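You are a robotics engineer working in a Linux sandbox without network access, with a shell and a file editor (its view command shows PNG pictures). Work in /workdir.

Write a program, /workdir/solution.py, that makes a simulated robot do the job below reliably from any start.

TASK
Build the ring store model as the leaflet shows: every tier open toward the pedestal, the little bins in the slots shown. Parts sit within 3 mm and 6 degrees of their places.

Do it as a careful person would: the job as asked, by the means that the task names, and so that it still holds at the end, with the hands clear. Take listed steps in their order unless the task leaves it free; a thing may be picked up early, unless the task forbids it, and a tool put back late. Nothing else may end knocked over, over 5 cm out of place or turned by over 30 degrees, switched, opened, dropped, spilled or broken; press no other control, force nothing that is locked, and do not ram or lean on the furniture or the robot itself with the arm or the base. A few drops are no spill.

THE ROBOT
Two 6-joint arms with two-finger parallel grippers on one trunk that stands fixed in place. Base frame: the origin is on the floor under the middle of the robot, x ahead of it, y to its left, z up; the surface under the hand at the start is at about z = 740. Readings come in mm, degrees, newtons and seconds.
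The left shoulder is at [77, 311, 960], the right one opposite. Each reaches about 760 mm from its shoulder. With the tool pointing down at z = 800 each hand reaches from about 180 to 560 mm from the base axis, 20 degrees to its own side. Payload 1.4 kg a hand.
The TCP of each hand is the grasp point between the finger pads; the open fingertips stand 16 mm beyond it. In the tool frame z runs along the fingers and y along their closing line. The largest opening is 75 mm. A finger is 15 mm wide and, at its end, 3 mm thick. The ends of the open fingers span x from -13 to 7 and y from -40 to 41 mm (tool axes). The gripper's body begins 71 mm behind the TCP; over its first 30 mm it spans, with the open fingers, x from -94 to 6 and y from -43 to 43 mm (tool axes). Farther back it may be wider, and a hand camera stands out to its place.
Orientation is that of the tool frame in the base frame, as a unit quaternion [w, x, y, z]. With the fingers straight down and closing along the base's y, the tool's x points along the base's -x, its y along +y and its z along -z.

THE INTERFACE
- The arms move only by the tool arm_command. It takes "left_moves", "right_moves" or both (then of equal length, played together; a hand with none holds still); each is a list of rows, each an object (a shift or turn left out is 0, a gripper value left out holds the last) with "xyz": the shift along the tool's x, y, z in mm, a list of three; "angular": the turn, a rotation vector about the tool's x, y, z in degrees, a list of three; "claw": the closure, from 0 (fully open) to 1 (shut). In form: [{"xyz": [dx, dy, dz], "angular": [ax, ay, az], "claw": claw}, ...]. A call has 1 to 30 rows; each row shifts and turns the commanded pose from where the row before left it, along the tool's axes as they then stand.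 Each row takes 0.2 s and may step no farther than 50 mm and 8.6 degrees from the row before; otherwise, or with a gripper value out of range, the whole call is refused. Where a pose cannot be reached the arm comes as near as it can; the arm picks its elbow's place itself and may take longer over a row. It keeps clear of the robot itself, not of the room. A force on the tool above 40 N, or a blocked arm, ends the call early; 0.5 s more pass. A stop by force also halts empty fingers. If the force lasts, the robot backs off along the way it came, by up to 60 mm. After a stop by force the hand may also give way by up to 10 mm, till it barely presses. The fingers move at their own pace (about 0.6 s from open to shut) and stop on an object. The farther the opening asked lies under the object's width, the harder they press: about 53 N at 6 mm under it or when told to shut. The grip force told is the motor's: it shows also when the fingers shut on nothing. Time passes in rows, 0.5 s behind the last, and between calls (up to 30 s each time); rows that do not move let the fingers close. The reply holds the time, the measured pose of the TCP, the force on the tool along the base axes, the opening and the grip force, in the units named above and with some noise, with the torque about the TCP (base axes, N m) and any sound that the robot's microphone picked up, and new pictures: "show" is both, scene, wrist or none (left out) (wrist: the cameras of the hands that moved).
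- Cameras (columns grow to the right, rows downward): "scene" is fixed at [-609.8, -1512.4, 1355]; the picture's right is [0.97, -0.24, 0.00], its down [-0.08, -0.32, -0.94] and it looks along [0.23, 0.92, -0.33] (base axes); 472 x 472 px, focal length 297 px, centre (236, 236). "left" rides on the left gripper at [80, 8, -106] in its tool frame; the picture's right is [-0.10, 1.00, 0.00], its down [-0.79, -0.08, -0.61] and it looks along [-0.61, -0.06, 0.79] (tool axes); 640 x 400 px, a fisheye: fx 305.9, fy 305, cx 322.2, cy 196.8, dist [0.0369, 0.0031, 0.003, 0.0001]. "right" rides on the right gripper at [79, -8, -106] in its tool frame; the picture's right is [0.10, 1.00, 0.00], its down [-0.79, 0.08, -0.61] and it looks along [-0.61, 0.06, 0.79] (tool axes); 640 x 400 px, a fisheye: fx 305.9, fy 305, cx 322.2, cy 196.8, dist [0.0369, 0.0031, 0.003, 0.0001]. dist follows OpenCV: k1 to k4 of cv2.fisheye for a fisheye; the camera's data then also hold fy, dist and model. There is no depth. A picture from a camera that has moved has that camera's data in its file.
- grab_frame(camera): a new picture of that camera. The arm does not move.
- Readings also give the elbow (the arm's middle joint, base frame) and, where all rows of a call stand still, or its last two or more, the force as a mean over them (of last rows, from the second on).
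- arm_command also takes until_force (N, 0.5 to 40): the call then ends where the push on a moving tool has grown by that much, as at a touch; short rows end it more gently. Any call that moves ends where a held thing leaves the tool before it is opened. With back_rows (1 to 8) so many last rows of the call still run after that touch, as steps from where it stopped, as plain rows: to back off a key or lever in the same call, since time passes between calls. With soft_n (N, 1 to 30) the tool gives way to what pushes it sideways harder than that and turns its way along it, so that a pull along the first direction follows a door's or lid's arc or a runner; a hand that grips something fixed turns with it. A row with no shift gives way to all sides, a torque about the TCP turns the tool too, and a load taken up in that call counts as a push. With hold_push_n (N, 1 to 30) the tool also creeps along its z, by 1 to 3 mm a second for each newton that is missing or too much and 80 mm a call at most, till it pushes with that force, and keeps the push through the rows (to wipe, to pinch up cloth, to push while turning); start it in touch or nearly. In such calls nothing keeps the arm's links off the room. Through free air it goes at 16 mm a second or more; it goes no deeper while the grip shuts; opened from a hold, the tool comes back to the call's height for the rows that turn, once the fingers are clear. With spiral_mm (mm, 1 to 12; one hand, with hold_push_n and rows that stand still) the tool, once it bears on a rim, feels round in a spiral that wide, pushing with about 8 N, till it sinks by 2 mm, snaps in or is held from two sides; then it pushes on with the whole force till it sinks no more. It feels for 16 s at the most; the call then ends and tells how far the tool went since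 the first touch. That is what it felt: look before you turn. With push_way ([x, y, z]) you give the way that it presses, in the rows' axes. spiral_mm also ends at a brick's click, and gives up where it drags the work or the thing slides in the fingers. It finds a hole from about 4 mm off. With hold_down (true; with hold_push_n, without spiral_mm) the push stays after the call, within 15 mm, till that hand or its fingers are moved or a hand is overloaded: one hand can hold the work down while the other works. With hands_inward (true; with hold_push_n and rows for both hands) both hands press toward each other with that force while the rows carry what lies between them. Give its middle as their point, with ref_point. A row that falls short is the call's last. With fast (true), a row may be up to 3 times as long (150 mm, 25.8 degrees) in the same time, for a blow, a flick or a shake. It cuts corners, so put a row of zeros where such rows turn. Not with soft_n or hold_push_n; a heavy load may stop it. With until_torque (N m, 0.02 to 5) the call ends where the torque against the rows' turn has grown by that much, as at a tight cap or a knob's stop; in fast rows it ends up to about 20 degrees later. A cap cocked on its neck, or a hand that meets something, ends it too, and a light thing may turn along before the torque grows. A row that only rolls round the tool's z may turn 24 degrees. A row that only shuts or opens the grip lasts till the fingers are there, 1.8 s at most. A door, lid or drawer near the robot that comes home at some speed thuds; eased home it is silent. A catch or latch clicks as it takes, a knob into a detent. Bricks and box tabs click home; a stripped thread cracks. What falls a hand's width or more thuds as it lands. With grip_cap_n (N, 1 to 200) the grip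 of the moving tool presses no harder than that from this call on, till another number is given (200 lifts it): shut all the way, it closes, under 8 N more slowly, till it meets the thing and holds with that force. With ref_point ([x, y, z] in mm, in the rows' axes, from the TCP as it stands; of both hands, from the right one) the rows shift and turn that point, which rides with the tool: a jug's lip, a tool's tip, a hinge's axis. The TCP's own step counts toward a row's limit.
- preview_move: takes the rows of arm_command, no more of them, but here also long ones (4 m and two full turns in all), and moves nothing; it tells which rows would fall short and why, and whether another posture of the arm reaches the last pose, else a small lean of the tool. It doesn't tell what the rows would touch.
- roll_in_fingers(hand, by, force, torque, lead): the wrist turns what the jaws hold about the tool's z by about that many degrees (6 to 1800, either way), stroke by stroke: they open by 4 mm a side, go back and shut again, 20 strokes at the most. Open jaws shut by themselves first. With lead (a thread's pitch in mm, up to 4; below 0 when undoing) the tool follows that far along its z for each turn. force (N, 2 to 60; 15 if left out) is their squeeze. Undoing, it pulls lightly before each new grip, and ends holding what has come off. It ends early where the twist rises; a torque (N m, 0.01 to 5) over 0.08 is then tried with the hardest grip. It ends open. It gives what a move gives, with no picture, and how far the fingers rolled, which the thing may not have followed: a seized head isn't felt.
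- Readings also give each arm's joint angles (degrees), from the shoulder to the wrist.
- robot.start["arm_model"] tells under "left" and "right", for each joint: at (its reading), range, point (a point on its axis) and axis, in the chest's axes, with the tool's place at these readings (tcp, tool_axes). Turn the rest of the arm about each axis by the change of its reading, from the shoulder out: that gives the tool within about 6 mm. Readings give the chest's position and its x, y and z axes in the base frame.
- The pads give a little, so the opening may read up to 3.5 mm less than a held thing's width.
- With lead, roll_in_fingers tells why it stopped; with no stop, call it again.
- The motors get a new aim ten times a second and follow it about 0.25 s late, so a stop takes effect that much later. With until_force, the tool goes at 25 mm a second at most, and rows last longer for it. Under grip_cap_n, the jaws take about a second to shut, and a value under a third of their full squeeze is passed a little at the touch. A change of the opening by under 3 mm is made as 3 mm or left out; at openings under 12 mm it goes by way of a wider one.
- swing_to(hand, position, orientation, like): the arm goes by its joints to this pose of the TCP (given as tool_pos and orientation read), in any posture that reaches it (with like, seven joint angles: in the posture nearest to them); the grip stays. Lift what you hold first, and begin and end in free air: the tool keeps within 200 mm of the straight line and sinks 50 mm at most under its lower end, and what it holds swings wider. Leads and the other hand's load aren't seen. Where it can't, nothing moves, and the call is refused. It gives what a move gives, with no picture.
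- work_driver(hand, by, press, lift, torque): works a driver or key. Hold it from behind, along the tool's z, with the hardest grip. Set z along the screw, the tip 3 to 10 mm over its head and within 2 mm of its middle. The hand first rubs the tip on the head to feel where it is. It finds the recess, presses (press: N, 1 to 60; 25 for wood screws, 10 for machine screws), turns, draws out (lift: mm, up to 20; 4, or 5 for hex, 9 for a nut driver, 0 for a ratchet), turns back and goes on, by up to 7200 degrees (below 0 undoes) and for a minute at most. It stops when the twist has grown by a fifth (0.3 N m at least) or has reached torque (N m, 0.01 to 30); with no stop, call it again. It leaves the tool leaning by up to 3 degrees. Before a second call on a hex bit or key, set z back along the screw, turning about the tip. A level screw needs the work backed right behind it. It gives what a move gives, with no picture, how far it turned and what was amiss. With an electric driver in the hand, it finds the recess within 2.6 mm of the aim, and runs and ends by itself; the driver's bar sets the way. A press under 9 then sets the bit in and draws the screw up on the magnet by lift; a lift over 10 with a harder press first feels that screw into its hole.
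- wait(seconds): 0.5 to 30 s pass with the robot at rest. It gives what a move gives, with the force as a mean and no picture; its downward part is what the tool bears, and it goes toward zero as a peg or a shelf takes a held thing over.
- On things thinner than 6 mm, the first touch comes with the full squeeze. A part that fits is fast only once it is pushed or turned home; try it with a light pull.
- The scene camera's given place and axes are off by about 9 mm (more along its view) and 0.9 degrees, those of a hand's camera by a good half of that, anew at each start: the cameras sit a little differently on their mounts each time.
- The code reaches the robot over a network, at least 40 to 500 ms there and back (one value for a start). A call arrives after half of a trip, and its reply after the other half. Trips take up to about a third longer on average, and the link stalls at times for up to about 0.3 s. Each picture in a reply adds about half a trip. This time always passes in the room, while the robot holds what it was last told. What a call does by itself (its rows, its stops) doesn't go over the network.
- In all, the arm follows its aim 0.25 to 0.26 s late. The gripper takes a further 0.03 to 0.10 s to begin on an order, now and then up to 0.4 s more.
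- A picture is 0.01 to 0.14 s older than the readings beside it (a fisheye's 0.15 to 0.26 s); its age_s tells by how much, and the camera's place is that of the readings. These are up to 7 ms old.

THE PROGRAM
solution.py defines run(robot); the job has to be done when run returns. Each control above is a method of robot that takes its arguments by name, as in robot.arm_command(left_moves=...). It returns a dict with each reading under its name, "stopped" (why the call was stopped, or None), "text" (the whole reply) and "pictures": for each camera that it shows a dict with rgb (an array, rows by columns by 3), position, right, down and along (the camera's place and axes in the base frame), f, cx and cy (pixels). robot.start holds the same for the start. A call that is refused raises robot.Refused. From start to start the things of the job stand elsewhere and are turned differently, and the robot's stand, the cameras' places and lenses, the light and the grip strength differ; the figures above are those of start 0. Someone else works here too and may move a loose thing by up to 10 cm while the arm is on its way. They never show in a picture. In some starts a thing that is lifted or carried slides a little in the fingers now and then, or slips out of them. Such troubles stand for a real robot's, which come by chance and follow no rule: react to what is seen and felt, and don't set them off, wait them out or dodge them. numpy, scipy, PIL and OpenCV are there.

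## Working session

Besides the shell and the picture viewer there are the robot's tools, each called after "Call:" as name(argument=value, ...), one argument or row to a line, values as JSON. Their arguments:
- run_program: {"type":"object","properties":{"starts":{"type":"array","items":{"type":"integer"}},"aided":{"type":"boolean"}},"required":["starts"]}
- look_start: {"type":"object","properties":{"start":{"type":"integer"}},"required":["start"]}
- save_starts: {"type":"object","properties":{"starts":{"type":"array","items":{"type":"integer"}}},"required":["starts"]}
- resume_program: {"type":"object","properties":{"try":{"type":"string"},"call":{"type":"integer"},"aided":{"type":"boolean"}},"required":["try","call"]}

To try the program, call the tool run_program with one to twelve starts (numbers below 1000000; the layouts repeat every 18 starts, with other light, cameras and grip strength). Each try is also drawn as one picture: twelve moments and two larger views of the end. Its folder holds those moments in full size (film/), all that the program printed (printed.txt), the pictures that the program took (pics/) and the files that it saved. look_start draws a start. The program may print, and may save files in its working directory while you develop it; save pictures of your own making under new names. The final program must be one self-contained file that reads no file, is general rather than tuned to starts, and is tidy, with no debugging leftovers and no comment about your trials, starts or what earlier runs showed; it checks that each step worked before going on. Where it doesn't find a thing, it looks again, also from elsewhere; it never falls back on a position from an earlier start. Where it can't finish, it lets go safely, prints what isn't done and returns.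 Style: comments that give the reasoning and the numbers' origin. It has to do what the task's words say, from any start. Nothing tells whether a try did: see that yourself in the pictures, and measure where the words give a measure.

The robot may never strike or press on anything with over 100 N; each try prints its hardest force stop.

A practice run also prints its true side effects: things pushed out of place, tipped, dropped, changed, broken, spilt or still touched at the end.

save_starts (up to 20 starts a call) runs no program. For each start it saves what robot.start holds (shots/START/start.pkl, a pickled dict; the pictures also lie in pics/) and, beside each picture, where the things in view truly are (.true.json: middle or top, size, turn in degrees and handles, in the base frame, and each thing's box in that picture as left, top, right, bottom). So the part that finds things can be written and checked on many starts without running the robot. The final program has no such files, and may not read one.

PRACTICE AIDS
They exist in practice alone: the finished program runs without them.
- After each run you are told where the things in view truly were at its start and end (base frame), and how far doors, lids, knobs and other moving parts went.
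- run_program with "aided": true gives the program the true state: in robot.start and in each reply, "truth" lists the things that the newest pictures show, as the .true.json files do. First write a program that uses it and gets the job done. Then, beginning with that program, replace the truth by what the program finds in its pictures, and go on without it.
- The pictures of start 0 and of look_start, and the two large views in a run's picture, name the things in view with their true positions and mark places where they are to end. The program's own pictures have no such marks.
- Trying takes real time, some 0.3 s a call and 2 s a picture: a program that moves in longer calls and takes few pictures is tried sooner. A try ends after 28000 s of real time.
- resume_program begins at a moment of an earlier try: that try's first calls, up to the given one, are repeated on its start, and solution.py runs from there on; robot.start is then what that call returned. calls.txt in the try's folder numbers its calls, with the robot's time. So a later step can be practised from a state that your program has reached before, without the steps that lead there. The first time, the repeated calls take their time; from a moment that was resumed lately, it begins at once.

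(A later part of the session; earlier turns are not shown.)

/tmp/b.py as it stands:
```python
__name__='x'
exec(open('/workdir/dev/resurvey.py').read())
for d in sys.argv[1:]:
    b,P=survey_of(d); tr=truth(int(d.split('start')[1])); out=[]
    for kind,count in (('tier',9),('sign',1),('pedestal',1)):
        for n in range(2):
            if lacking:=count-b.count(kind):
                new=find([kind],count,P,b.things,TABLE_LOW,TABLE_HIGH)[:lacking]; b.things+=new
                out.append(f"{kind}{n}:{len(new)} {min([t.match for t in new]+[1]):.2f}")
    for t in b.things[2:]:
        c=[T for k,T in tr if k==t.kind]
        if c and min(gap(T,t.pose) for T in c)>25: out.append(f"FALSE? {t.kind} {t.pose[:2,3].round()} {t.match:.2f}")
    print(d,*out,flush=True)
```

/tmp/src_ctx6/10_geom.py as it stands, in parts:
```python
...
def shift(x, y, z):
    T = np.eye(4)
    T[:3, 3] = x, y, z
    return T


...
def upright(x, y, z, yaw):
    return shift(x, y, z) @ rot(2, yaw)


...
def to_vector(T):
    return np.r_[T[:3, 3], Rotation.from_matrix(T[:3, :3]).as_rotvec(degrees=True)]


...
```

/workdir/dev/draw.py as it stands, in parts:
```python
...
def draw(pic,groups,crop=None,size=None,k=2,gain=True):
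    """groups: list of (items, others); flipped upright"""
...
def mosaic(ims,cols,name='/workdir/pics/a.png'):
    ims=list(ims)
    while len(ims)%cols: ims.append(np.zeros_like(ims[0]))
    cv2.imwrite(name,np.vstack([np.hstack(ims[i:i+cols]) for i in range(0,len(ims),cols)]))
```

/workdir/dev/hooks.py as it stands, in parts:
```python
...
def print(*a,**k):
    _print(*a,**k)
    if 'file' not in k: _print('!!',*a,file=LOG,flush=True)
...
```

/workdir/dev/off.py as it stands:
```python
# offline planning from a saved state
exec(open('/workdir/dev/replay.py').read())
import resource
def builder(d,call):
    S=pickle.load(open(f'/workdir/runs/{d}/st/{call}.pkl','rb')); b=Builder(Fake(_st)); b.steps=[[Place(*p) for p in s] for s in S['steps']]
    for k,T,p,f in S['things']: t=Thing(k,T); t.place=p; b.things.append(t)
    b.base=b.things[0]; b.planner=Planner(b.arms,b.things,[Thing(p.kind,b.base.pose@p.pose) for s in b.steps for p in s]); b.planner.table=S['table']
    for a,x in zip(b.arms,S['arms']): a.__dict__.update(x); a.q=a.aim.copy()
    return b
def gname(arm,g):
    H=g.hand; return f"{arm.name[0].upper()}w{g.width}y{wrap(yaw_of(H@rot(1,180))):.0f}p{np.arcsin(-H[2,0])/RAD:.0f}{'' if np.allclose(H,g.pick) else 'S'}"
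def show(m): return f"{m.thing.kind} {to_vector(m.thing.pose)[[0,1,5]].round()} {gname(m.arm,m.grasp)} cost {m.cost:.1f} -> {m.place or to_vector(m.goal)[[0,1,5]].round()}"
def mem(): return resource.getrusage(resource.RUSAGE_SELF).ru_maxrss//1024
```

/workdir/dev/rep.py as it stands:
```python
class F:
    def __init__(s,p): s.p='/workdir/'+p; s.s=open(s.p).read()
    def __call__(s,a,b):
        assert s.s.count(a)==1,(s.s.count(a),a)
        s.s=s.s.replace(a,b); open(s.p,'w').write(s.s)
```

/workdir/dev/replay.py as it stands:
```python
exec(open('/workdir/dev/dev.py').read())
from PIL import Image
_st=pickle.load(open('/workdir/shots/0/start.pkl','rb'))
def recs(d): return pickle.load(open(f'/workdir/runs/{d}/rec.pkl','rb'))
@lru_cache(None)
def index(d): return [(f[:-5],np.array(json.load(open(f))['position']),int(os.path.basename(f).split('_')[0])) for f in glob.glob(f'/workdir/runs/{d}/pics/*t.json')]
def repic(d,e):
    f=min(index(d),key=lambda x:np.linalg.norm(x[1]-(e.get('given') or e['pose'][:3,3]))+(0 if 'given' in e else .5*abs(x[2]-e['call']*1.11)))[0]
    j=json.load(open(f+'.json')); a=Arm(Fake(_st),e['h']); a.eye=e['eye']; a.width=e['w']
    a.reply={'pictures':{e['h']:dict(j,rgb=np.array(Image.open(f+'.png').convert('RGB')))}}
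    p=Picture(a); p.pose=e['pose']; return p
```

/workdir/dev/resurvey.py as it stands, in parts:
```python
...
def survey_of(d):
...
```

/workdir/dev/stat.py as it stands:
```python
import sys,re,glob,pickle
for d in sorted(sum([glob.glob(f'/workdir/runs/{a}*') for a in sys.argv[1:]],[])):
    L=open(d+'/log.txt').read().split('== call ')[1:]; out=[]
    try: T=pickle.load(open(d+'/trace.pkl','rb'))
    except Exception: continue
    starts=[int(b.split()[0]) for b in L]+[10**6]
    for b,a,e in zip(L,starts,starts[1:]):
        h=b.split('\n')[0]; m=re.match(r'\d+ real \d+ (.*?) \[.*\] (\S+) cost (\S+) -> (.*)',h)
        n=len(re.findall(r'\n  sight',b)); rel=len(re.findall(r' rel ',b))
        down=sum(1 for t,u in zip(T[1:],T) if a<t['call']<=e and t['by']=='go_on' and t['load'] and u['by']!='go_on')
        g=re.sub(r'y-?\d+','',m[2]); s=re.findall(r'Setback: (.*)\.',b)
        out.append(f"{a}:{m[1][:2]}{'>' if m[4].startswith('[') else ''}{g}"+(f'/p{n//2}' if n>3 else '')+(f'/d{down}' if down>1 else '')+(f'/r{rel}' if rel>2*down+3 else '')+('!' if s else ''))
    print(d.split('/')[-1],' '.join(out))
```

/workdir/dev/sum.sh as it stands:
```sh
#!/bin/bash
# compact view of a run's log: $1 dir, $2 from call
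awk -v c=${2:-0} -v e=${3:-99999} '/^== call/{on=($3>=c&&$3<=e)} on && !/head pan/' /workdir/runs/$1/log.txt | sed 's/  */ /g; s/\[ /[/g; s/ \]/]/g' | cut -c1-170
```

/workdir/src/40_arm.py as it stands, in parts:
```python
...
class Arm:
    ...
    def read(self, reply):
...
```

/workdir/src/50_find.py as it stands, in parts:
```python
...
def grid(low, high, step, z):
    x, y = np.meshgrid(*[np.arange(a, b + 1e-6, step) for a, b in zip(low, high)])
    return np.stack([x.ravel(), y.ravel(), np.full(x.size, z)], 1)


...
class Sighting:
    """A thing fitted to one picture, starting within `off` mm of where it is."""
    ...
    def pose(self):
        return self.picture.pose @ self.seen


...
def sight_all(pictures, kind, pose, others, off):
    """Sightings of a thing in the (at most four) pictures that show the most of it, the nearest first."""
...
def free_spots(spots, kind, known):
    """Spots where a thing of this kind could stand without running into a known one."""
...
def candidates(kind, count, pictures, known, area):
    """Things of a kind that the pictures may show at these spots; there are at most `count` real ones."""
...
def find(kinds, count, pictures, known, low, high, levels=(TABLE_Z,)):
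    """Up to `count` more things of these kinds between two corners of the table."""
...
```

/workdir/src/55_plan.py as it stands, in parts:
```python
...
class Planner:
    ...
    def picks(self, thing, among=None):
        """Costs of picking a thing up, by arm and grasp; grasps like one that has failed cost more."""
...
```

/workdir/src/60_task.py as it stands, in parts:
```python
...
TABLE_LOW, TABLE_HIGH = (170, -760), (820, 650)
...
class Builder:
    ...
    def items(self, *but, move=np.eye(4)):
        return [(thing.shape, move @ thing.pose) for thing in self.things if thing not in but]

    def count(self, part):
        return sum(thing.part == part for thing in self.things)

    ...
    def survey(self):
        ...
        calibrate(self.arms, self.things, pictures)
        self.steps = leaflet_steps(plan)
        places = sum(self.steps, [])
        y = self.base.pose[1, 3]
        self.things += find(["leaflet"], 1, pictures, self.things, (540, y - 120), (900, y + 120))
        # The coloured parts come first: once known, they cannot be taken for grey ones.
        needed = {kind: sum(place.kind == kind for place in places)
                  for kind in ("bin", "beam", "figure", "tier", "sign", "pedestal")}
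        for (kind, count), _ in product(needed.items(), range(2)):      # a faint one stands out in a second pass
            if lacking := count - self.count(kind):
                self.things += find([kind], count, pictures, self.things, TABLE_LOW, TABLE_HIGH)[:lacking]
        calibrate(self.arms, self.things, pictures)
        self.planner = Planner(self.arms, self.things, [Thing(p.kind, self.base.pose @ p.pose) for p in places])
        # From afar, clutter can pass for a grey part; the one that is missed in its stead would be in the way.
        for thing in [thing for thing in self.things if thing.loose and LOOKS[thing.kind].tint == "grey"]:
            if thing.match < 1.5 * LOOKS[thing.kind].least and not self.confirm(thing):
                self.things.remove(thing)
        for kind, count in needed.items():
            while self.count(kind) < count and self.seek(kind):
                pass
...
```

```bash
cd /workdir && cat > /tmp/c.py <<'E'
__name__='x'
exec(open('/workdir/dev/resurvey.py').read())
b,P=survey_of('037_start37'); T=upright(471,459,740,-179)
b.things+=find(['tier'],9,P,b.things,TABLE_LOW,TABLE_HIGH)
_g=guesses; G=[]
def guesses(p,*a):
    r=_g(p,*a); G.extend((s,q,P.index(p)) for s,q in r); return r
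area=free_spots(grid(TABLE_LOW,TABLE_HIGH,4,TABLE_Z),'tier',b.things)
C=candidates('tier',9,P,b.things,area); G.sort(key=lambda g:-g[0]); print(len(G),G[110][0])
for n,(s,q,i) in enumerate(G):
    if gap(q,T)<20: x=Sighting(P[i],'tier',q,b.items(),4.8); print(n,round(s,3),i,to_vector(q)[[0,1,5]].round(),round(x.match,2),to_vector(x.pose)[[0,1,5]].round())
print([(i,*q[:2,3].round().astype(int).tolist(),round(float(s),2)) for s,q,i in G[:110:3]])
mosaic([draw(P[9],[([(SHAPES['tier'],q) for s,q,i in G if i==9],[])],None,640)],1,'/tmp/a.jpg')
E
python /tmp/c.py; cat dev/draw.py | head -30
```

```text
580 0.1451433300971985
112 0.145 9 [478. 460. -90.] 0.14 [478. 461. -89.]
138 0.141 9 [470. 460. 180.] 0.4 [ 471.  459. -179.]
243 0.128 1 [470. 464.   9.] 0.23 [469. 459.   1.]
[(10, 242, -680, 0.24), (6, 210, 192, 0.2), (9, 378, 332, 0.2), (10, 202, -568, 0.19), (10, 238, -588, 0.19), (10, 274, -704, 0.19), (10, 242, -664, 0.18), (0, 246, 228, 0.18), (4, 370, -204, 0.18), (10, 202, -628, 0.18), (4, 374, -228, 0.18), (10, 202, -568, 0.17), (5, 654, 4, 0.17), (4, 594, -416, 0.17), (19, 570, -316, 0.17), (3, 234, -260, 0.17), (0, 430, 384, 0.17), (10, 242, -608, 0.16), (3, 310, -380, 0.16), (10, 194, -720, 0.16), (19, 478, -308, 0.16), (1, 282, 224, 0.16), (10, 206, -648, 0.16), (2, 206, -32, 0.15), (7, 570, 188, 0.15), (3, 186, -208, 0.15), (0, 318, 336, 0.15), (2, 202, 8, 0.15), (17, 634, -144, 0.15), (0, 398, 636, 0.15), (0, 234, 568, 0.15), (7, 810, 272, 0.15), (10, 234, -580, 0.15), (19, 602, -292, 0.15), (3, 230, -320, 0.15), (3, 226, -180, 0.15), (0, 286, 332, 0.15)]
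np.set_printoptions(precision=2,suppress=True,linewidth=170)
def draw(pic,groups,crop=None,size=None,k=2,gain=True):
    """groups: list of (items, others); flipped upright"""
    if crop is None: crop=(0,0,640,400)
    if isinstance(crop,str):
        a=np.vstack([pic.project(apply(T,sh.corners)) for sh,T in groups[0][0]]); c=(a.min(0)+a.max(0))/2; h=int((a.max(0)-a.min(0)).max()/2*float(crop)+8); crop=(int(c[0])-h,int(c[1])-h,int(c[0])+h,int(c[1])+h)
    if size: k=size/(crop[2]-crop[0])
    w,h=int(round((crop[2]-crop[0])*k)),int(round((crop[3]-crop[1])*k))
    M=np.array([[-k,0,k*crop[2]],[0,-k,k*crop[3]]],float)
    im=cv2.warpAffine(pic.rgb[...,::-1].copy(),M,(w,h),flags=cv2.INTER_CUBIC)
    im=np.clip(im*(235/max(np.percentile(im,99),1) if gain else 1),0,255).astype(np.uint8)
    for j,(items,others) in enumerate(groups):
        if not items: continue
        for p in Edges(pic,items,others).pixels@M[:,:2].T+M[:,2]: cv2.circle(im,(int(p[0]*16),int(p[1]*16)),10,[(0,0,255),(0,200,0),(255,0,255),(0,255,255)][j%4],-1,cv2.LINE_AA,4)
    return im
def label(im,t):
    cv2.putText(im,t,(4,16),0,.5,(0,0,0),3); cv2.putText(im,t,(4,16),0,.5,(0,255,255),1); return im
def mosaic(ims,cols,name='/workdir/pics/a.png'):
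    ims=list(ims)
    while len(ims)%cols: ims.append(np.zeros_like(ims[0]))
    cv2.imwrite(name,np.vstack([np.hstack(ims[i:i+cols]) for i in range(0,len(ims),cols)]))
```

```bash
cd /workdir && python - <<'E'
exec(open('/workdir/dev/rep.py').read())
rep=F('src/60_task.py')
rep('''        for (kind, count), _ in product(needed.items(), range(2)):      # a faint one stands out in a second pass
            if lacking := count - self.count(kind):
                self.things += find([kind], count, pictures, self.things, TABLE_LOW, TABLE_HIGH)[:lacking]
''','''        for (kind, count), more in product(needed.items(), (0, 20)):        # a faint one needs a wider pass
            if lacking := count - self.count(kind):
                self.things += find([kind], count + more, pictures, self.things, TABLE_LOW, TABLE_HIGH)[:lacking]
''')
E
sed -i 's/new=find(\[kind\],count,/t0=time.time(); new=find([kind],count+20*n,/; s/{len(new)} /{len(new)} {time.time()-t0:.0f}s /' /tmp/b.py; python /tmp/b.py 037_start37
```

```text
037_start37 tier0:8 11s 0.28 tier1:1 15s 0.32 sign0:1 4s 0.69 pedestal0:1 2s 0.60 FALSE? bin [ 603. -202.] 0.81
```

```bash
cd /workdir && dev/sum.sh 037_start45 400 450 | grep -v cand | sed 's/site.*load/load/' | cut -c1-120 | head -30; dev/sum.sh 037_start27 434 450 | cut -c1-130
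```

```text
== call 404 real 681 sign [278. -173. 19.] Rw60y-90p0 cost 3.1 -> [290. -160. 105.] 
 sight 0.79 moved [-1.1 0.3 0.8 0.3]
 sight 0.78 moved [-0.9 -0.1 1.2 -0.1]
 grip 0 59.6 14.8
 grip 75.0 74.5 0.1
 sight 0.82 moved [-0.1 -0.8 1.2 -0.]
== call 416 real 696 sign [291. -158. 105.] Lw5y-180p50 cost 2.0 -> sign 
 sight 0.75 moved [-8.5 -1. 1. -0.6]
 sight 0.59 moved [2.9 -1. 1.2 -0.]
 sight 0.27 moved [0. 0. 0. 0.]
!! Setback: a sign is not where it was.
 seek sign 433 -> ('sign', array([292., -158., 740., 105.]), 0.77)
== call 433 real 723 sign [292. -158. 105.] Rw60y-90p0 cost 3.1 -> [290. -160. 60.] 
 sight 0.81 moved [-0.5 -0.2 0.1 -0.2]
 sight 0.87 moved [0.4 1. 1.3 0.2]
 grip 0 59.4 12.5
 grip 75.0 75.0 0.0
 sight 0.82 moved [0.6 -1. 0.8 0.]
== call 445 real 739 sign [289. -160. 60.] Lw5y-180p50 cost 2.0 -> sign 
 sight 0.75 moved [-2.6 -2.8 0.1 -0.7]
 sight 0.23 moved [0. -0. 0. -0.]
 grip 0 4.6 15.4
 454 rel [6.8 -5. 54.8 -0.4 1.5 0.9] load 0.66 [-2.9 -4.4 -2.2] f [-9. 1. 0.]
 459 rel [-1.3 -2.2 10.1 -0.3 -0.2 0.1] load 0.64 [-0.3 0.7 0.] f [1. 1. 3.]
 460 rel [-1.2 -0.2 5.8 0.2 -0.4 0.3] load 0.59 [-0.3 0.3 0.1] f [-13. 3. 5.]
 461 rel [-0.8 -0. 5.3 0.6 -0.5 0.2] load 0.58 [0.1 -0.1 0.] f [-14. 3. 7.]
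 468 rel [-0.9 -2.7 13.3 -1.2 0.4 -0.2] load 0.59 [0.1 -0. 0.1] f [-0. 0. 2.]
 469 rel [0.4 0.8 2.4 0.2 0.1 0.2] load 0.57 [0.4 -0.6 -0.3] f [-6. 1. 4.]
 grip 25 24.6 0.1
 sits True [0.6 1.4 0.3] [0.5 0.3 1.3 0.1] site 0.44
== call 434 real 713 figure [409. -280. 105.] Rw18y-90p36 cost 3.6 -> figure 
 sight 0.56 moved [-0.2 -0.8 0.5 -0.4]
 sight 0.57 moved [0.9 2.1 0.8 0.2]
 grip 0 17.5 12.7
 441 rel [7.3 1. 54.1 -0. -1.3 1.5] site [1.6 1.6 0.6] 0.74 load 0.52 [-0.4 0.1 0.3] f [-10. -9. -3.]
 445 rel [1. -1.9 8.6 -0.4 -0.4 0.6] site [0.7 2.4 1.2] 0.66 load 0.52 [-0.1 0.1 0.1] f [3. 2. 2.]
 449 rel [1.8 -2.2 14.1 -0.6 -0.4 -0.] site [1. 2.3 2.] 0.64 load 0.51 [-0.1 0.1 0.1] f [-1. -1. 2.]
 450 rel [-0.7 -0.7 0.1 -0.4 0.2 -0.2] site [1.9 2.2 1.6] 0.64 load 0.50 [-0.1 0.2 -0.2] f [2. 1. 4.]
 grip 38 37.4 0.1
 sits True [1.3 0.4 0.6] [-0.9 -0.7 0.3 -0.3] site 0.74
!! calls 454 real 748 missing []
```

Call:
run_program(
  starts=[37,38,39,40,41,42],
)

```text
start 37: the program ran to its end; ended at 1822 s after 557 calls; force stops 0; side effects: none; picture: runs/038_start37/film.png
truly, at the start (base frame, mm): model base middle [495.0, -10.0, 751.0], turned -90.0 degrees; rack tier middle [337.0, 191.0, 762.0], turned 126.0 degrees; rack tier middle [328.0, 293.0, 762.0], turned -73.0 degrees; rack tier middle [381.0, 390.0, 762.0], turned 175.0 degrees; model bin middle [342.0, -428.0, 755.0], turned -167.0 degrees; model bin middle [677.0, -359.0, 755.0], turned 154.0 degrees; rack tier middle [430.0, 229.0, 762.0], turned -109.0 degrees; rack tier middle [711.0, 269.0, 762.0], turned 176.0 degrees; rack tier middle [469.0, 470.0, 762.0], turned -178.0 degrees; model bin middle [395.0, -265.0, 755.0], turned 47.0 degrees; model bin middle [378.0,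 -361.0, 755.0], turned -99.0 degrees; rack tier middle [526.0, 237.0, 762.0], turned 23.0 degrees; rack tier middle [648.0, 455.0, 762.0], turned -17.0 degrees; rack tier middle [485.0, 350.0, 762.0], turned -82.0 degrees; model bin middle [463.0, -343.0, 755.0], turned -20.0 degrees; model bin middle [322.0, 47.0, 755.0], turned 160.0 degrees
truly, at the end (base frame, mm): model base middle [495.0, -10.0, 751.0], turned -90.0 degrees; rack tier middle [538.0, -91.0, 815.0], turned -125.0 degrees; rack tier middle [564.0, -10.0, 776.0], turned -90.0 degrees; rack tier middle [564.0, -10.0, 815.0], turned -89.0 degrees; model bin middle [536.0, 69.0, 772.0], turned -54.0 degrees; model bin middle [536.0, -89.0, 850.0], turned -124.0 degrees; rack tier middle [538.0, 71.0, 776.0], turned -55.0 degrees; rack tier middle [564.0, -10.0, 854.0], turned -89.0 degrees; rack tier middle [538.0, 71.0, 854.0], turned -55.0 degrees; model bin middle [536.0, -88.0, 772.0], turned 54.0 degrees; model bin middle [561.0, -9.0, 811.0], turned -88.0 degrees; rack tier middle [538.0, 71.0, 815.0], turned -55.0 degrees; rack tier middle [538.0, -91.0, 854.0], turned -125.0 degrees; rack tier middle [538.0, -91.0, 776.0], turned -125.0 degrees; model bin middle [561.0, -9.0, 850.0], turned -89.0 degrees; model bin middle [536.0, -90.0, 811.0], turned 56.0 degrees
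calls 557 real 828 missing []

start 38: the program ran to its end; ended at 1558 s after 501 calls; force stops 0; side effects: none; picture: runs/038_start38/film.png
truly, at the start (base frame, mm): model base middle [417.0, -162.0, 751.0], turned -179.0 degrees; rack tier middle [228.0, -253.0, 762.0], turned 0.0 degrees; rack tier middle [293.0, 33.0, 762.0], turned -84.0 degrees; rack tier middle [280.0, 345.0, 762.0], turned -128.0 degrees; model bin middle [233.0, -382.0, 755.0], turned 29.0 degrees; model bin middle [510.0, -329.0, 755.0], turned -142.0 degrees; rack tier middle [500.0, 43.0, 762.0], turned -151.0 degrees; rack tier middle [315.0, 151.0, 762.0], turned -102.0 degrees; rack tier middle [304.0, 240.0, 762.0], turned 8.0 degrees; model bin middle [380.0, -632.0, 755.0], turned -157.0 degrees; model bin middle [275.0, -628.0, 755.0], turned -80.0 degrees; rack tier middle [385.0, 19.0, 762.0], turned 15.0 degrees; rack tier middle [434.0, 143.0, 762.0], turned -96.0 degrees; rack tier middle [449.0, 255.0, 762.0], turned 68.0 degrees; model bin middle [512.0, -511.0, 755.0], turned -73.0 degrees; model bin middle [466.0, -604.0, 755.0], turned -128.0 degrees
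truly, at the end (base frame, mm): model base middle [417.0, -162.0, 751.0], turned -179.0 degrees; rack tier middle [498.0, -204.0, 776.0], turned -144.0 degrees; rack tier middle [418.0, -231.0, 815.0], turned -179.0 degrees; rack tier middle [336.0, -206.0, 854.0], turned 146.0 degrees; model bin middle [416.0, -228.0, 850.0], turned 0.0 degrees; model bin middle [496.0, -201.0, 772.0], turned -144.0 degrees; rack tier middle [337.0, -206.0, 815.0], turned 146.0 degrees; rack tier middle [337.0, -206.0, 776.0], turned 146.0 degrees; rack tier middle [498.0, -204.0, 815.0], turned -144.0 degrees; model bin middle [338.0, -202.0, 811.0], turned -35.0 degrees; model bin middle [339.0, -201.0, 772.0], turned -34.0 degrees; rack tier middle [418.0, -230.0, 776.0], turned -179.0 degrees; rack tier middle [498.0, -204.0, 854.0], turned -144.0 degrees; rack tier middle [418.0, -231.0, 854.0], turned -179.0 degrees; model bin middle [418.0, -227.0, 811.0], turned 0.0 degrees; model bin middle [338.0, -202.0, 850.0], turned -34.0 degrees
Setback: the fingers do not get round the beam.
calls 501 real 771 missing []

start 39: the program ran to its end; ended at 1364 s after 442 calls; force stops 0; side effects: none; picture: runs/038_start39/film.png
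truly, at the start (base frame, mm): model base middle [445.0, -10.0, 751.0], turned -90.0 degrees; rack tier middle [274.0, 192.0, 762.0], turned -3.0 degrees; rack tier middle [277.0, 62.0, 762.0], turned -81.0 degrees; rack tier middle [289.0, 434.0, 762.0], turned 105.0 degrees; model bin middle [275.0, -49.0, 755.0], turned 60.0 degrees; model bin middle [598.0, -246.0, 755.0], turned -18.0 degrees; rack tier middle [305.0, 305.0, 762.0], turned 178.0 degrees; rack tier middle [365.0, 198.0, 762.0], turned 144.0 degrees; rack tier middle [372.0, 407.0, 762.0], turned -5.0 degrees; model bin middle [295.0, -347.0, 755.0], turned 83.0 degrees; model bin middle [441.0, -361.0, 755.0], turned 70.0 degrees; rack tier middle [685.0, 313.0, 762.0], turned 143.0 degrees; rack tier middle [467.0, 280.0, 762.0], turned 65.0 degrees; rack tier middle [471.0, 431.0, 762.0], turned 53.0 degrees; model bin middle [365.0, -230.0, 755.0], turned 61.0 degrees; model bin middle [595.0, -163.0, 755.0], turned -166.0 degrees
truly, at the end (base frame, mm): model base middle [445.0, -10.0, 751.0], turned -90.0 degrees; rack tier middle [488.0, -91.0, 776.0], turned -125.0 degrees; rack tier middle [488.0, -91.0, 815.0], turned -125.0 degrees; rack tier middle [488.0, 71.0, 854.0], turned -55.0 degrees; model bin middle [511.0, -10.0, 811.0], turned -91.0 degrees; model bin middle [486.0, 70.0, 850.0], turned -55.0 degrees; rack tier middle [488.0, 71.0, 776.0], turned -55.0 degrees; rack tier middle [488.0, 71.0, 815.0], turned -55.0 degrees; rack tier middle [514.0, -10.0, 776.0], turned -90.0 degrees; model bin middle [484.0, -89.0, 850.0], turned -126.0 degrees; model bin middle [485.0, -89.0, 772.0], turned 55.0 degrees; rack tier middle [488.0, -92.0, 854.0], turned -125.0 degrees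; rack tier middle [514.0, -10.0, 854.0], turned -90.0 degrees; rack tier middle [514.0, -10.0, 815.0], turned -90.0 degrees; model bin middle [486.0, -90.0, 811.0], turned 55.0 degrees; model bin middle [511.0, -9.0, 850.0], turned 90.0 degrees
calls 442 real 664 missing []

start 40: the program ran to its end; ended at 1709 s after 557 calls; force stops 0; side effects: none; picture: runs/038_start40/film.png
truly, at the start (base frame, mm): model base middle [441.0, -156.0, 751.0], turned -94.0 degrees; rack tier middle [231.0, -78.0, 762.0], turned 35.0 degrees; rack tier middle [242.0, 159.0, 762.0], turned -133.0 degrees; rack tier middle [228.0, 55.0, 762.0], turned 129.0 degrees; model bin middle [190.0, -680.0, 755.0], turned 5.0 degrees; model bin middle [285.0, -473.0, 755.0], turned 140.0 degrees; rack tier middle [362.0, 54.0, 762.0], turned -80.0 degrees; rack tier middle [247.0, 267.0, 762.0], turned 53.0 degrees; rack tier middle [344.0, 264.0, 762.0], turned 103.0 degrees; model bin middle [253.0, -565.0, 755.0], turned 130.0 degrees; model bin middle [371.0, -539.0, 755.0], turned -22.0 degrees; rack tier middle [348.0, 170.0, 762.0], turned -147.0 degrees; rack tier middle [429.0, 137.0, 762.0], turned -87.0 degrees; rack tier middle [656.0, 127.0, 762.0], turned -47.0 degrees; model bin middle [386.0, -368.0, 755.0], turned -46.0 degrees; model bin middle [463.0, -397.0, 755.0], turned 93.0 degrees
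truly, at the end (base frame, mm): model base middle [441.0, -156.0, 751.0], turned -94.0 degrees; rack tier middle [478.0, -240.0, 815.0], turned -129.0 degrees; rack tier middle [478.0, -240.0, 776.0], turned -129.0 degrees; rack tier middle [490.0, -78.0, 815.0], turned -59.0 degrees; model bin middle [507.0, -159.0, 811.0], turned 86.0 degrees; model bin middle [475.0, -238.0, 772.0], turned 50.0 degrees; rack tier middle [490.0, -78.0, 776.0], turned -59.0 degrees; rack tier middle [478.0, -239.0, 854.0], turned -129.0 degrees; rack tier middle [510.0, -161.0, 854.0], turned -94.0 degrees; model bin middle [475.0, -238.0, 850.0], turned -131.0 degrees; model bin middle [507.0, -160.0, 850.0], turned 85.0 degrees; rack tier middle [510.0, -161.0, 815.0], turned -94.0 degrees; rack tier middle [510.0, -161.0, 776.0], turned -94.0 degrees; rack tier middle [490.0, -78.0, 854.0], turned -59.0 degrees; model bin middle [487.0, -80.0, 772.0], turned -59.0 degrees; model bin middle [476.0, -237.0, 811.0], turned 50.0 degrees
Setback: a tier is not where it was.
Setback: the beam does not go home.
calls 557 real 857 missing []

start 41: the program ran to its end; ended at 703 s after 218 calls; force stops 0; side effects: none; picture: runs/038_start41/film.png
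truly, at the start (base frame, mm): model base middle [404.0, -174.0, 751.0], turned -89.0 degrees; rack tier middle [226.0, -79.0, 762.0], turned -83.0 degrees; rack tier middle [237.0, 39.0, 762.0], turned 128.0 degrees; rack tier middle [230.0, 217.0, 762.0], turned -102.0 degrees; model bin middle [234.0, -166.0, 755.0], turned -79.0 degrees; model bin middle [267.0, -397.0, 755.0], turned -17.0 degrees; rack tier middle [417.0, 42.0, 762.0], turned 84.0 degrees; rack tier middle [329.0, 70.0, 762.0], turned -84.0 degrees; rack tier middle [342.0, 175.0, 762.0], turned 115.0 degrees; model bin middle [277.0, -514.0, 755.0], turned -102.0 degrees; model bin middle [564.0, -554.0, 755.0], turned -134.0 degrees; rack tier middle [351.0, 276.0, 762.0], turned -128.0 degrees; rack tier middle [433.0, 169.0, 762.0], turned -75.0 degrees; rack tier middle [578.0, 296.0, 762.0], turned 21.0 degrees; model bin middle [393.0, -463.0, 755.0], turned 32.0 degrees; model bin middle [439.0, -357.0, 755.0], turned -75.0 degrees
truly, at the end (base frame, mm): model base middle [404.0, -174.0, 751.0], turned -89.0 degrees; rack tier middle [449.0, -254.0, 776.0], turned -124.0 degrees; rack tier middle [448.0, -254.0, 854.0], turned -124.0 degrees; rack tier middle [449.0, -254.0, 815.0], turned -124.0 degrees; model bin middle [234.0, -166.0, 755.0], turned -79.0 degrees; model bin middle [446.0, -252.0, 811.0], turned 56.0 degrees; rack tier middle [473.0, -172.0, 776.0], turned -89.0 degrees; rack tier middle [445.0, -92.0, 776.0], turned -54.0 degrees; rack tier middle [445.0, -92.0, 854.0], turned -54.0 degrees; model bin middle [277.0, -514.0, 755.0], turned -102.0 degrees; model bin middle [564.0, -554.0, 755.0], turned -134.0 degrees; rack tier middle [473.0, -172.0, 815.0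], turned -89.0 degrees; rack tier middle [445.0, -92.0, 815.0], turned -54.0 degrees; rack tier middle [578.0, 296.0, 762.0], turned 21.0 degrees; model bin middle [446.0, -252.0, 772.0], turned 56.0 degrees; model bin middle [443.0, -95.0, 772.0], turned -54.0 degrees
EXC Failed('neither hand can take a tier and set it in')
calls 218 real 400 missing ['tier 3 of the middle tower', 'bin 3 of the left tower', 'bin 3 of the middle tower']

start 42: the program ran to its end; ended at 1426 s after 438 calls; force stops 0; side effects: none; picture: runs/038_start42/film.png
truly, at the start (base frame, mm): model base middle [473.0, -31.0, 751.0], turned -77.0 degrees; rack tier middle [288.0, -72.0, 762.0], turned 90.0 degrees; rack tier middle [277.0, 126.0, 762.0], turned -136.0 degrees; rack tier middle [290.0, 251.0, 762.0], turned -140.0 degrees; model bin middle [278.0, -175.0, 755.0], turned -120.0 degrees; model bin middle [382.0, -253.0, 755.0], turned -1.0 degrees; rack tier middle [382.0, 191.0, 762.0], turned -95.0 degrees; rack tier middle [487.0, 208.0, 762.0], turned -57.0 degrees; rack tier middle [366.0, 380.0, 762.0], turned -176.0 degrees; model bin middle [302.0, -375.0, 755.0], turned -77.0 degrees; model bin middle [508.0, -410.0, 755.0], turned 118.0 degrees; rack tier middle [423.0, 513.0, 762.0], turned -107.0 degrees; rack tier middle [700.0, 281.0, 762.0], turned -114.0 degrees; rack tier middle [489.0, 359.0, 762.0], turned 145.0 degrees; model bin middle [369.0, -447.0, 755.0], turned 81.0 degrees; model bin middle [630.0, -329.0, 755.0], turned 160.0 degrees
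truly, at the end (base frame, mm): model base middle [473.0, -31.0, 751.0], turned -77.0 degrees; rack tier middle [540.0, -16.0, 854.0], turned -77.0 degrees; rack tier middle [533.0, -100.0, 854.0], turned -112.0 degrees; model bin middle [495.0, 54.0, 850.0], turned 138.0 degrees; model bin middle [495.0, 56.0, 772.0], turned -42.0 degrees; rack tier middle [497.0, 58.0, 776.0], turned -42.0 degrees; rack tier middle [497.0, 58.0, 815.0], turned -42.0 degrees; model bin middle [531.0, -98.0, 850.0], turned -112.0 degrees; model bin middle [531.0, -98.0, 772.0], turned 68.0 degrees; rack tier middle [534.0, -100.0, 776.0], turned -112.0 degrees; rack tier middle [533.0, -100.0, 815.0], turned -112.0 degrees; rack tier middle [497.0, 58.0, 854.0], turned -42.0 degrees; model bin middle [530.0, -99.0, 811.0], turned 67.0 degrees; model bin middle [536.0, -17.0, 850.0], turned 104.0 degrees; model bin middle [537.0, -15.0, 811.0], turned -78.0 degrees; curved tie beam middle [540.0, -16.0, 880.0], turned -77.0 degrees
Setback: a tier is not where it was.
calls 438 real 688 missing []
```

```bash
cd /workdir && python dev/stat.py 038 | sed 's/ [0-9]*:[a-z][a-z]>\?[LR]w[0-9]*p-\?[0-9]*S\?\(\/d2\)\?\b\( \|$\)/ /g; s/ [0-9]*:[a-z][a-z]>\?[LR]w[0-9]*p-\?[0-9]*S\?\(\/d2\)\?\( \|$\)/ /g'; grep "== call" runs/038_start41/log.txt | tail -4 | cut -c1-120; cat > /tmp/a.py <<'E'
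exec(open('/workdir/dev/off.py').read())
import re
c=int(re.findall(r'== call (\d+)',open('/workdir/runs/038_start41/log.txt').read())[-1])
b=builder('038_start41',c)
print([(t.kind,to_vector(t.pose)[[0,1,5]].round().tolist()) for t in b.things if t.loose])
for t in b.things:
    if t.kind=='tier' and t.loose:
        p=b.planner.picks(t); print(to_vector(t.pose)[[0,1,5]].round(),p.min(),np.isfinite(p).sum(),b.planner.picks(t,[b.base]).min())
E
python /tmp/a.py
```

```text
038_start37 140:tiLw58p40/d2 227:ti>Lw58p10 286:biRw16p25 362:tiLw58p45 435:biRw16p40/d2 508:siRw60p20 
038_start38 67:tiRw58p0 106:biRw16p10/d3 186:biRw16p10 258:ti>Lw58p10 323:bi>Rw56p-20 358:be>Lw9p-10/p4! 400:beRw9p0/d5/r16 
038_start39 87:biRw16p10/d2 159:tiLw44p30 248:tiLw44p30 323:biRw16p35 349:biRw16p40/p2/d2 407:peRw31p10/p2 
038_start40 69:biRw16p10 118:tiRw44p-10! 180:biRw16p5/d2 244:ti>Lw58p-10 256:tiRw58p20/p2 330:beLw9p40/d6/r47! 525:peRw31p10 
038_start41 67:biRw16p10 129:tiRw44p25 199:tiRw44p0
038_start42 74:biRw16p15 127:tiLw58p40/p3 203:tiLw58p-10! 263:ti>Lw58p0 322:bi>Rw16p-10 376:beLw9p20 
== call 148 real 306 bin [ 273. -400.  163.] Rw16y90p10 cost 0.3 -> bin 2 of the right tower 
== call 168 real 332 bin [ 272. -603.   70.] Rw16y-90p10 cost 0.4 -> bin 2 of the middle tower 
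== call 185 real 354 tier [347. 172. 115.] Rw44y0p30 cost 1.2 -> tier 3 of the left tower 
== call 199 real 374 tier [241.  35. 127.] Rw44y-180p0 cost 1.8 -> tier 3 of the right tower 
[('bin', [241.0, -167.0, 100.0]), ('bin', [571.0, -559.0, 45.0]), ('bin', [283.0, -518.0, 77.0]), ('beam', [612.0, 124.0, 155.0]), ('figure', [556.0, -450.0, -39.0]), ('tier', [241.0, 35.0, 127.0]), ('tier', [749.0, -483.0, 60.0]), ('sign', [295.0, -461.0, 8.0]), ('pedestal', [394.0, -550.0, 1.0])]
[241.  35. 127.] 0.30647107092675496 29 0.30647107092675496
[ 749. -483.   60.] inf 0 inf
```

```bash
cd /workdir && head -8 runs/038_start41/log.txt | sed "s/('tier', /t/g; s/('bin', /b/g; s/), / /g; s/  */ /g" | cut -c1-250 | grep -v grip; cat > /tmp/c.py <<'E'
__name__='x'
exec(open('/workdir/dev/resurvey.py').read())
b,P=survey_of('038_start41')
F=find(['tier'],12,P,b.things,TABLE_LOW,TABLE_HIGH)
for t in F: print(to_vector(t.pose)[[0,1,5]].round(),round(t.match,2),[round(s.match,2) for s in t.sightings])
t=min(F,key=lambda t:np.linalg.norm(t.pose[:2,3]-[749,-483]))
ims=[draw(s.picture,[([(SHAPES['tier'],s.pose)],[])],'4',380) for s in t.sightings]
S=sight_all(P,'tier',upright(578,296,740,21)@shift(0,5.5,0),b.items(),12); print([s.match for s in S])
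mosaic(ims[:2]+[draw(s.picture,[([(SHAPES['tier'],s.pose)],[])],'4',380) for s in S[:2]],4,'/tmp/a.jpg')
E
python /tmp/c.py
```

```text
 sight 0.83 moved [-0.5 0.9 1.9 -0.3]
survey 144 [('base', 0.61 ('leaflet', 0.61 b0.81 b0.79 b0.79 b0.78 b0.78 b0.75 b0.73 ('beam', 0.72 ('figure', 0.53 t0.47 t0.46 t0.43 t0.43 t0.42 t0.42 t0.41 t0.4 t0.38 ('sign', 0.67 ('pedestal', 0.53)]
== call 25 real 146 tier [344. 69. -85.] Rw58y90p10 cost 0.0 -> tier 1 of the left tower 
 sight 0.52 moved [ 0.6 0.1 0.9 -0.2]
 sight 0.51 moved [-0.8 -0.6 0.3 -0.1]
 31 rel [ 2.3 -1.1 48.5 -0.3 -0.4 0.1] site [-0.5 0.6 -0. ] 0.64 load 0.61 [-2.2 -3.7 -0.1] f [ 8. 5. -1.]
 35 rel [ 0.8 2.3 10.5 0.9 -0. -0.5] site [-0.6 0.8 0.5] 0.64 load 0.62 [ 0.1 -0.1 -0.1] f [-0. -1. 2.]
[345.  68. -85.] 0.47 [0.57, 0.45, 0.49, 0.48]
[240.  35. 127.] 0.46 [0.47, 0.43, 0.55, 0.46]
[449. 168. -75.] 0.43 [0.44, 0.48, 0.39, 0.52]
[241. -80. -83.] 0.43 [0.42, 0.43, 0.48, 0.47]
[ 366.  270. -128.] 0.42 [0.44, 0.45, 0.46, 0.43]
[421.  39.  83.] 0.42 [0.47, 0.46, 0.44, 0.39]
[ 246.  216. -102.] 0.41 [0.42, 0.38, 0.46, 0.48]
[346. 171. 115.] 0.4 [0.43, 0.43, 0.41, 0.4]
[ 751. -483.   59.] 0.38 [0.46]
[589. 300.  20.] 0.34 [0.34, 0.31, 0.29, 0.48]
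[0.3435755516154013, 0.3090238295224773, 0.289093629219152, 0.33515540561353124]
```

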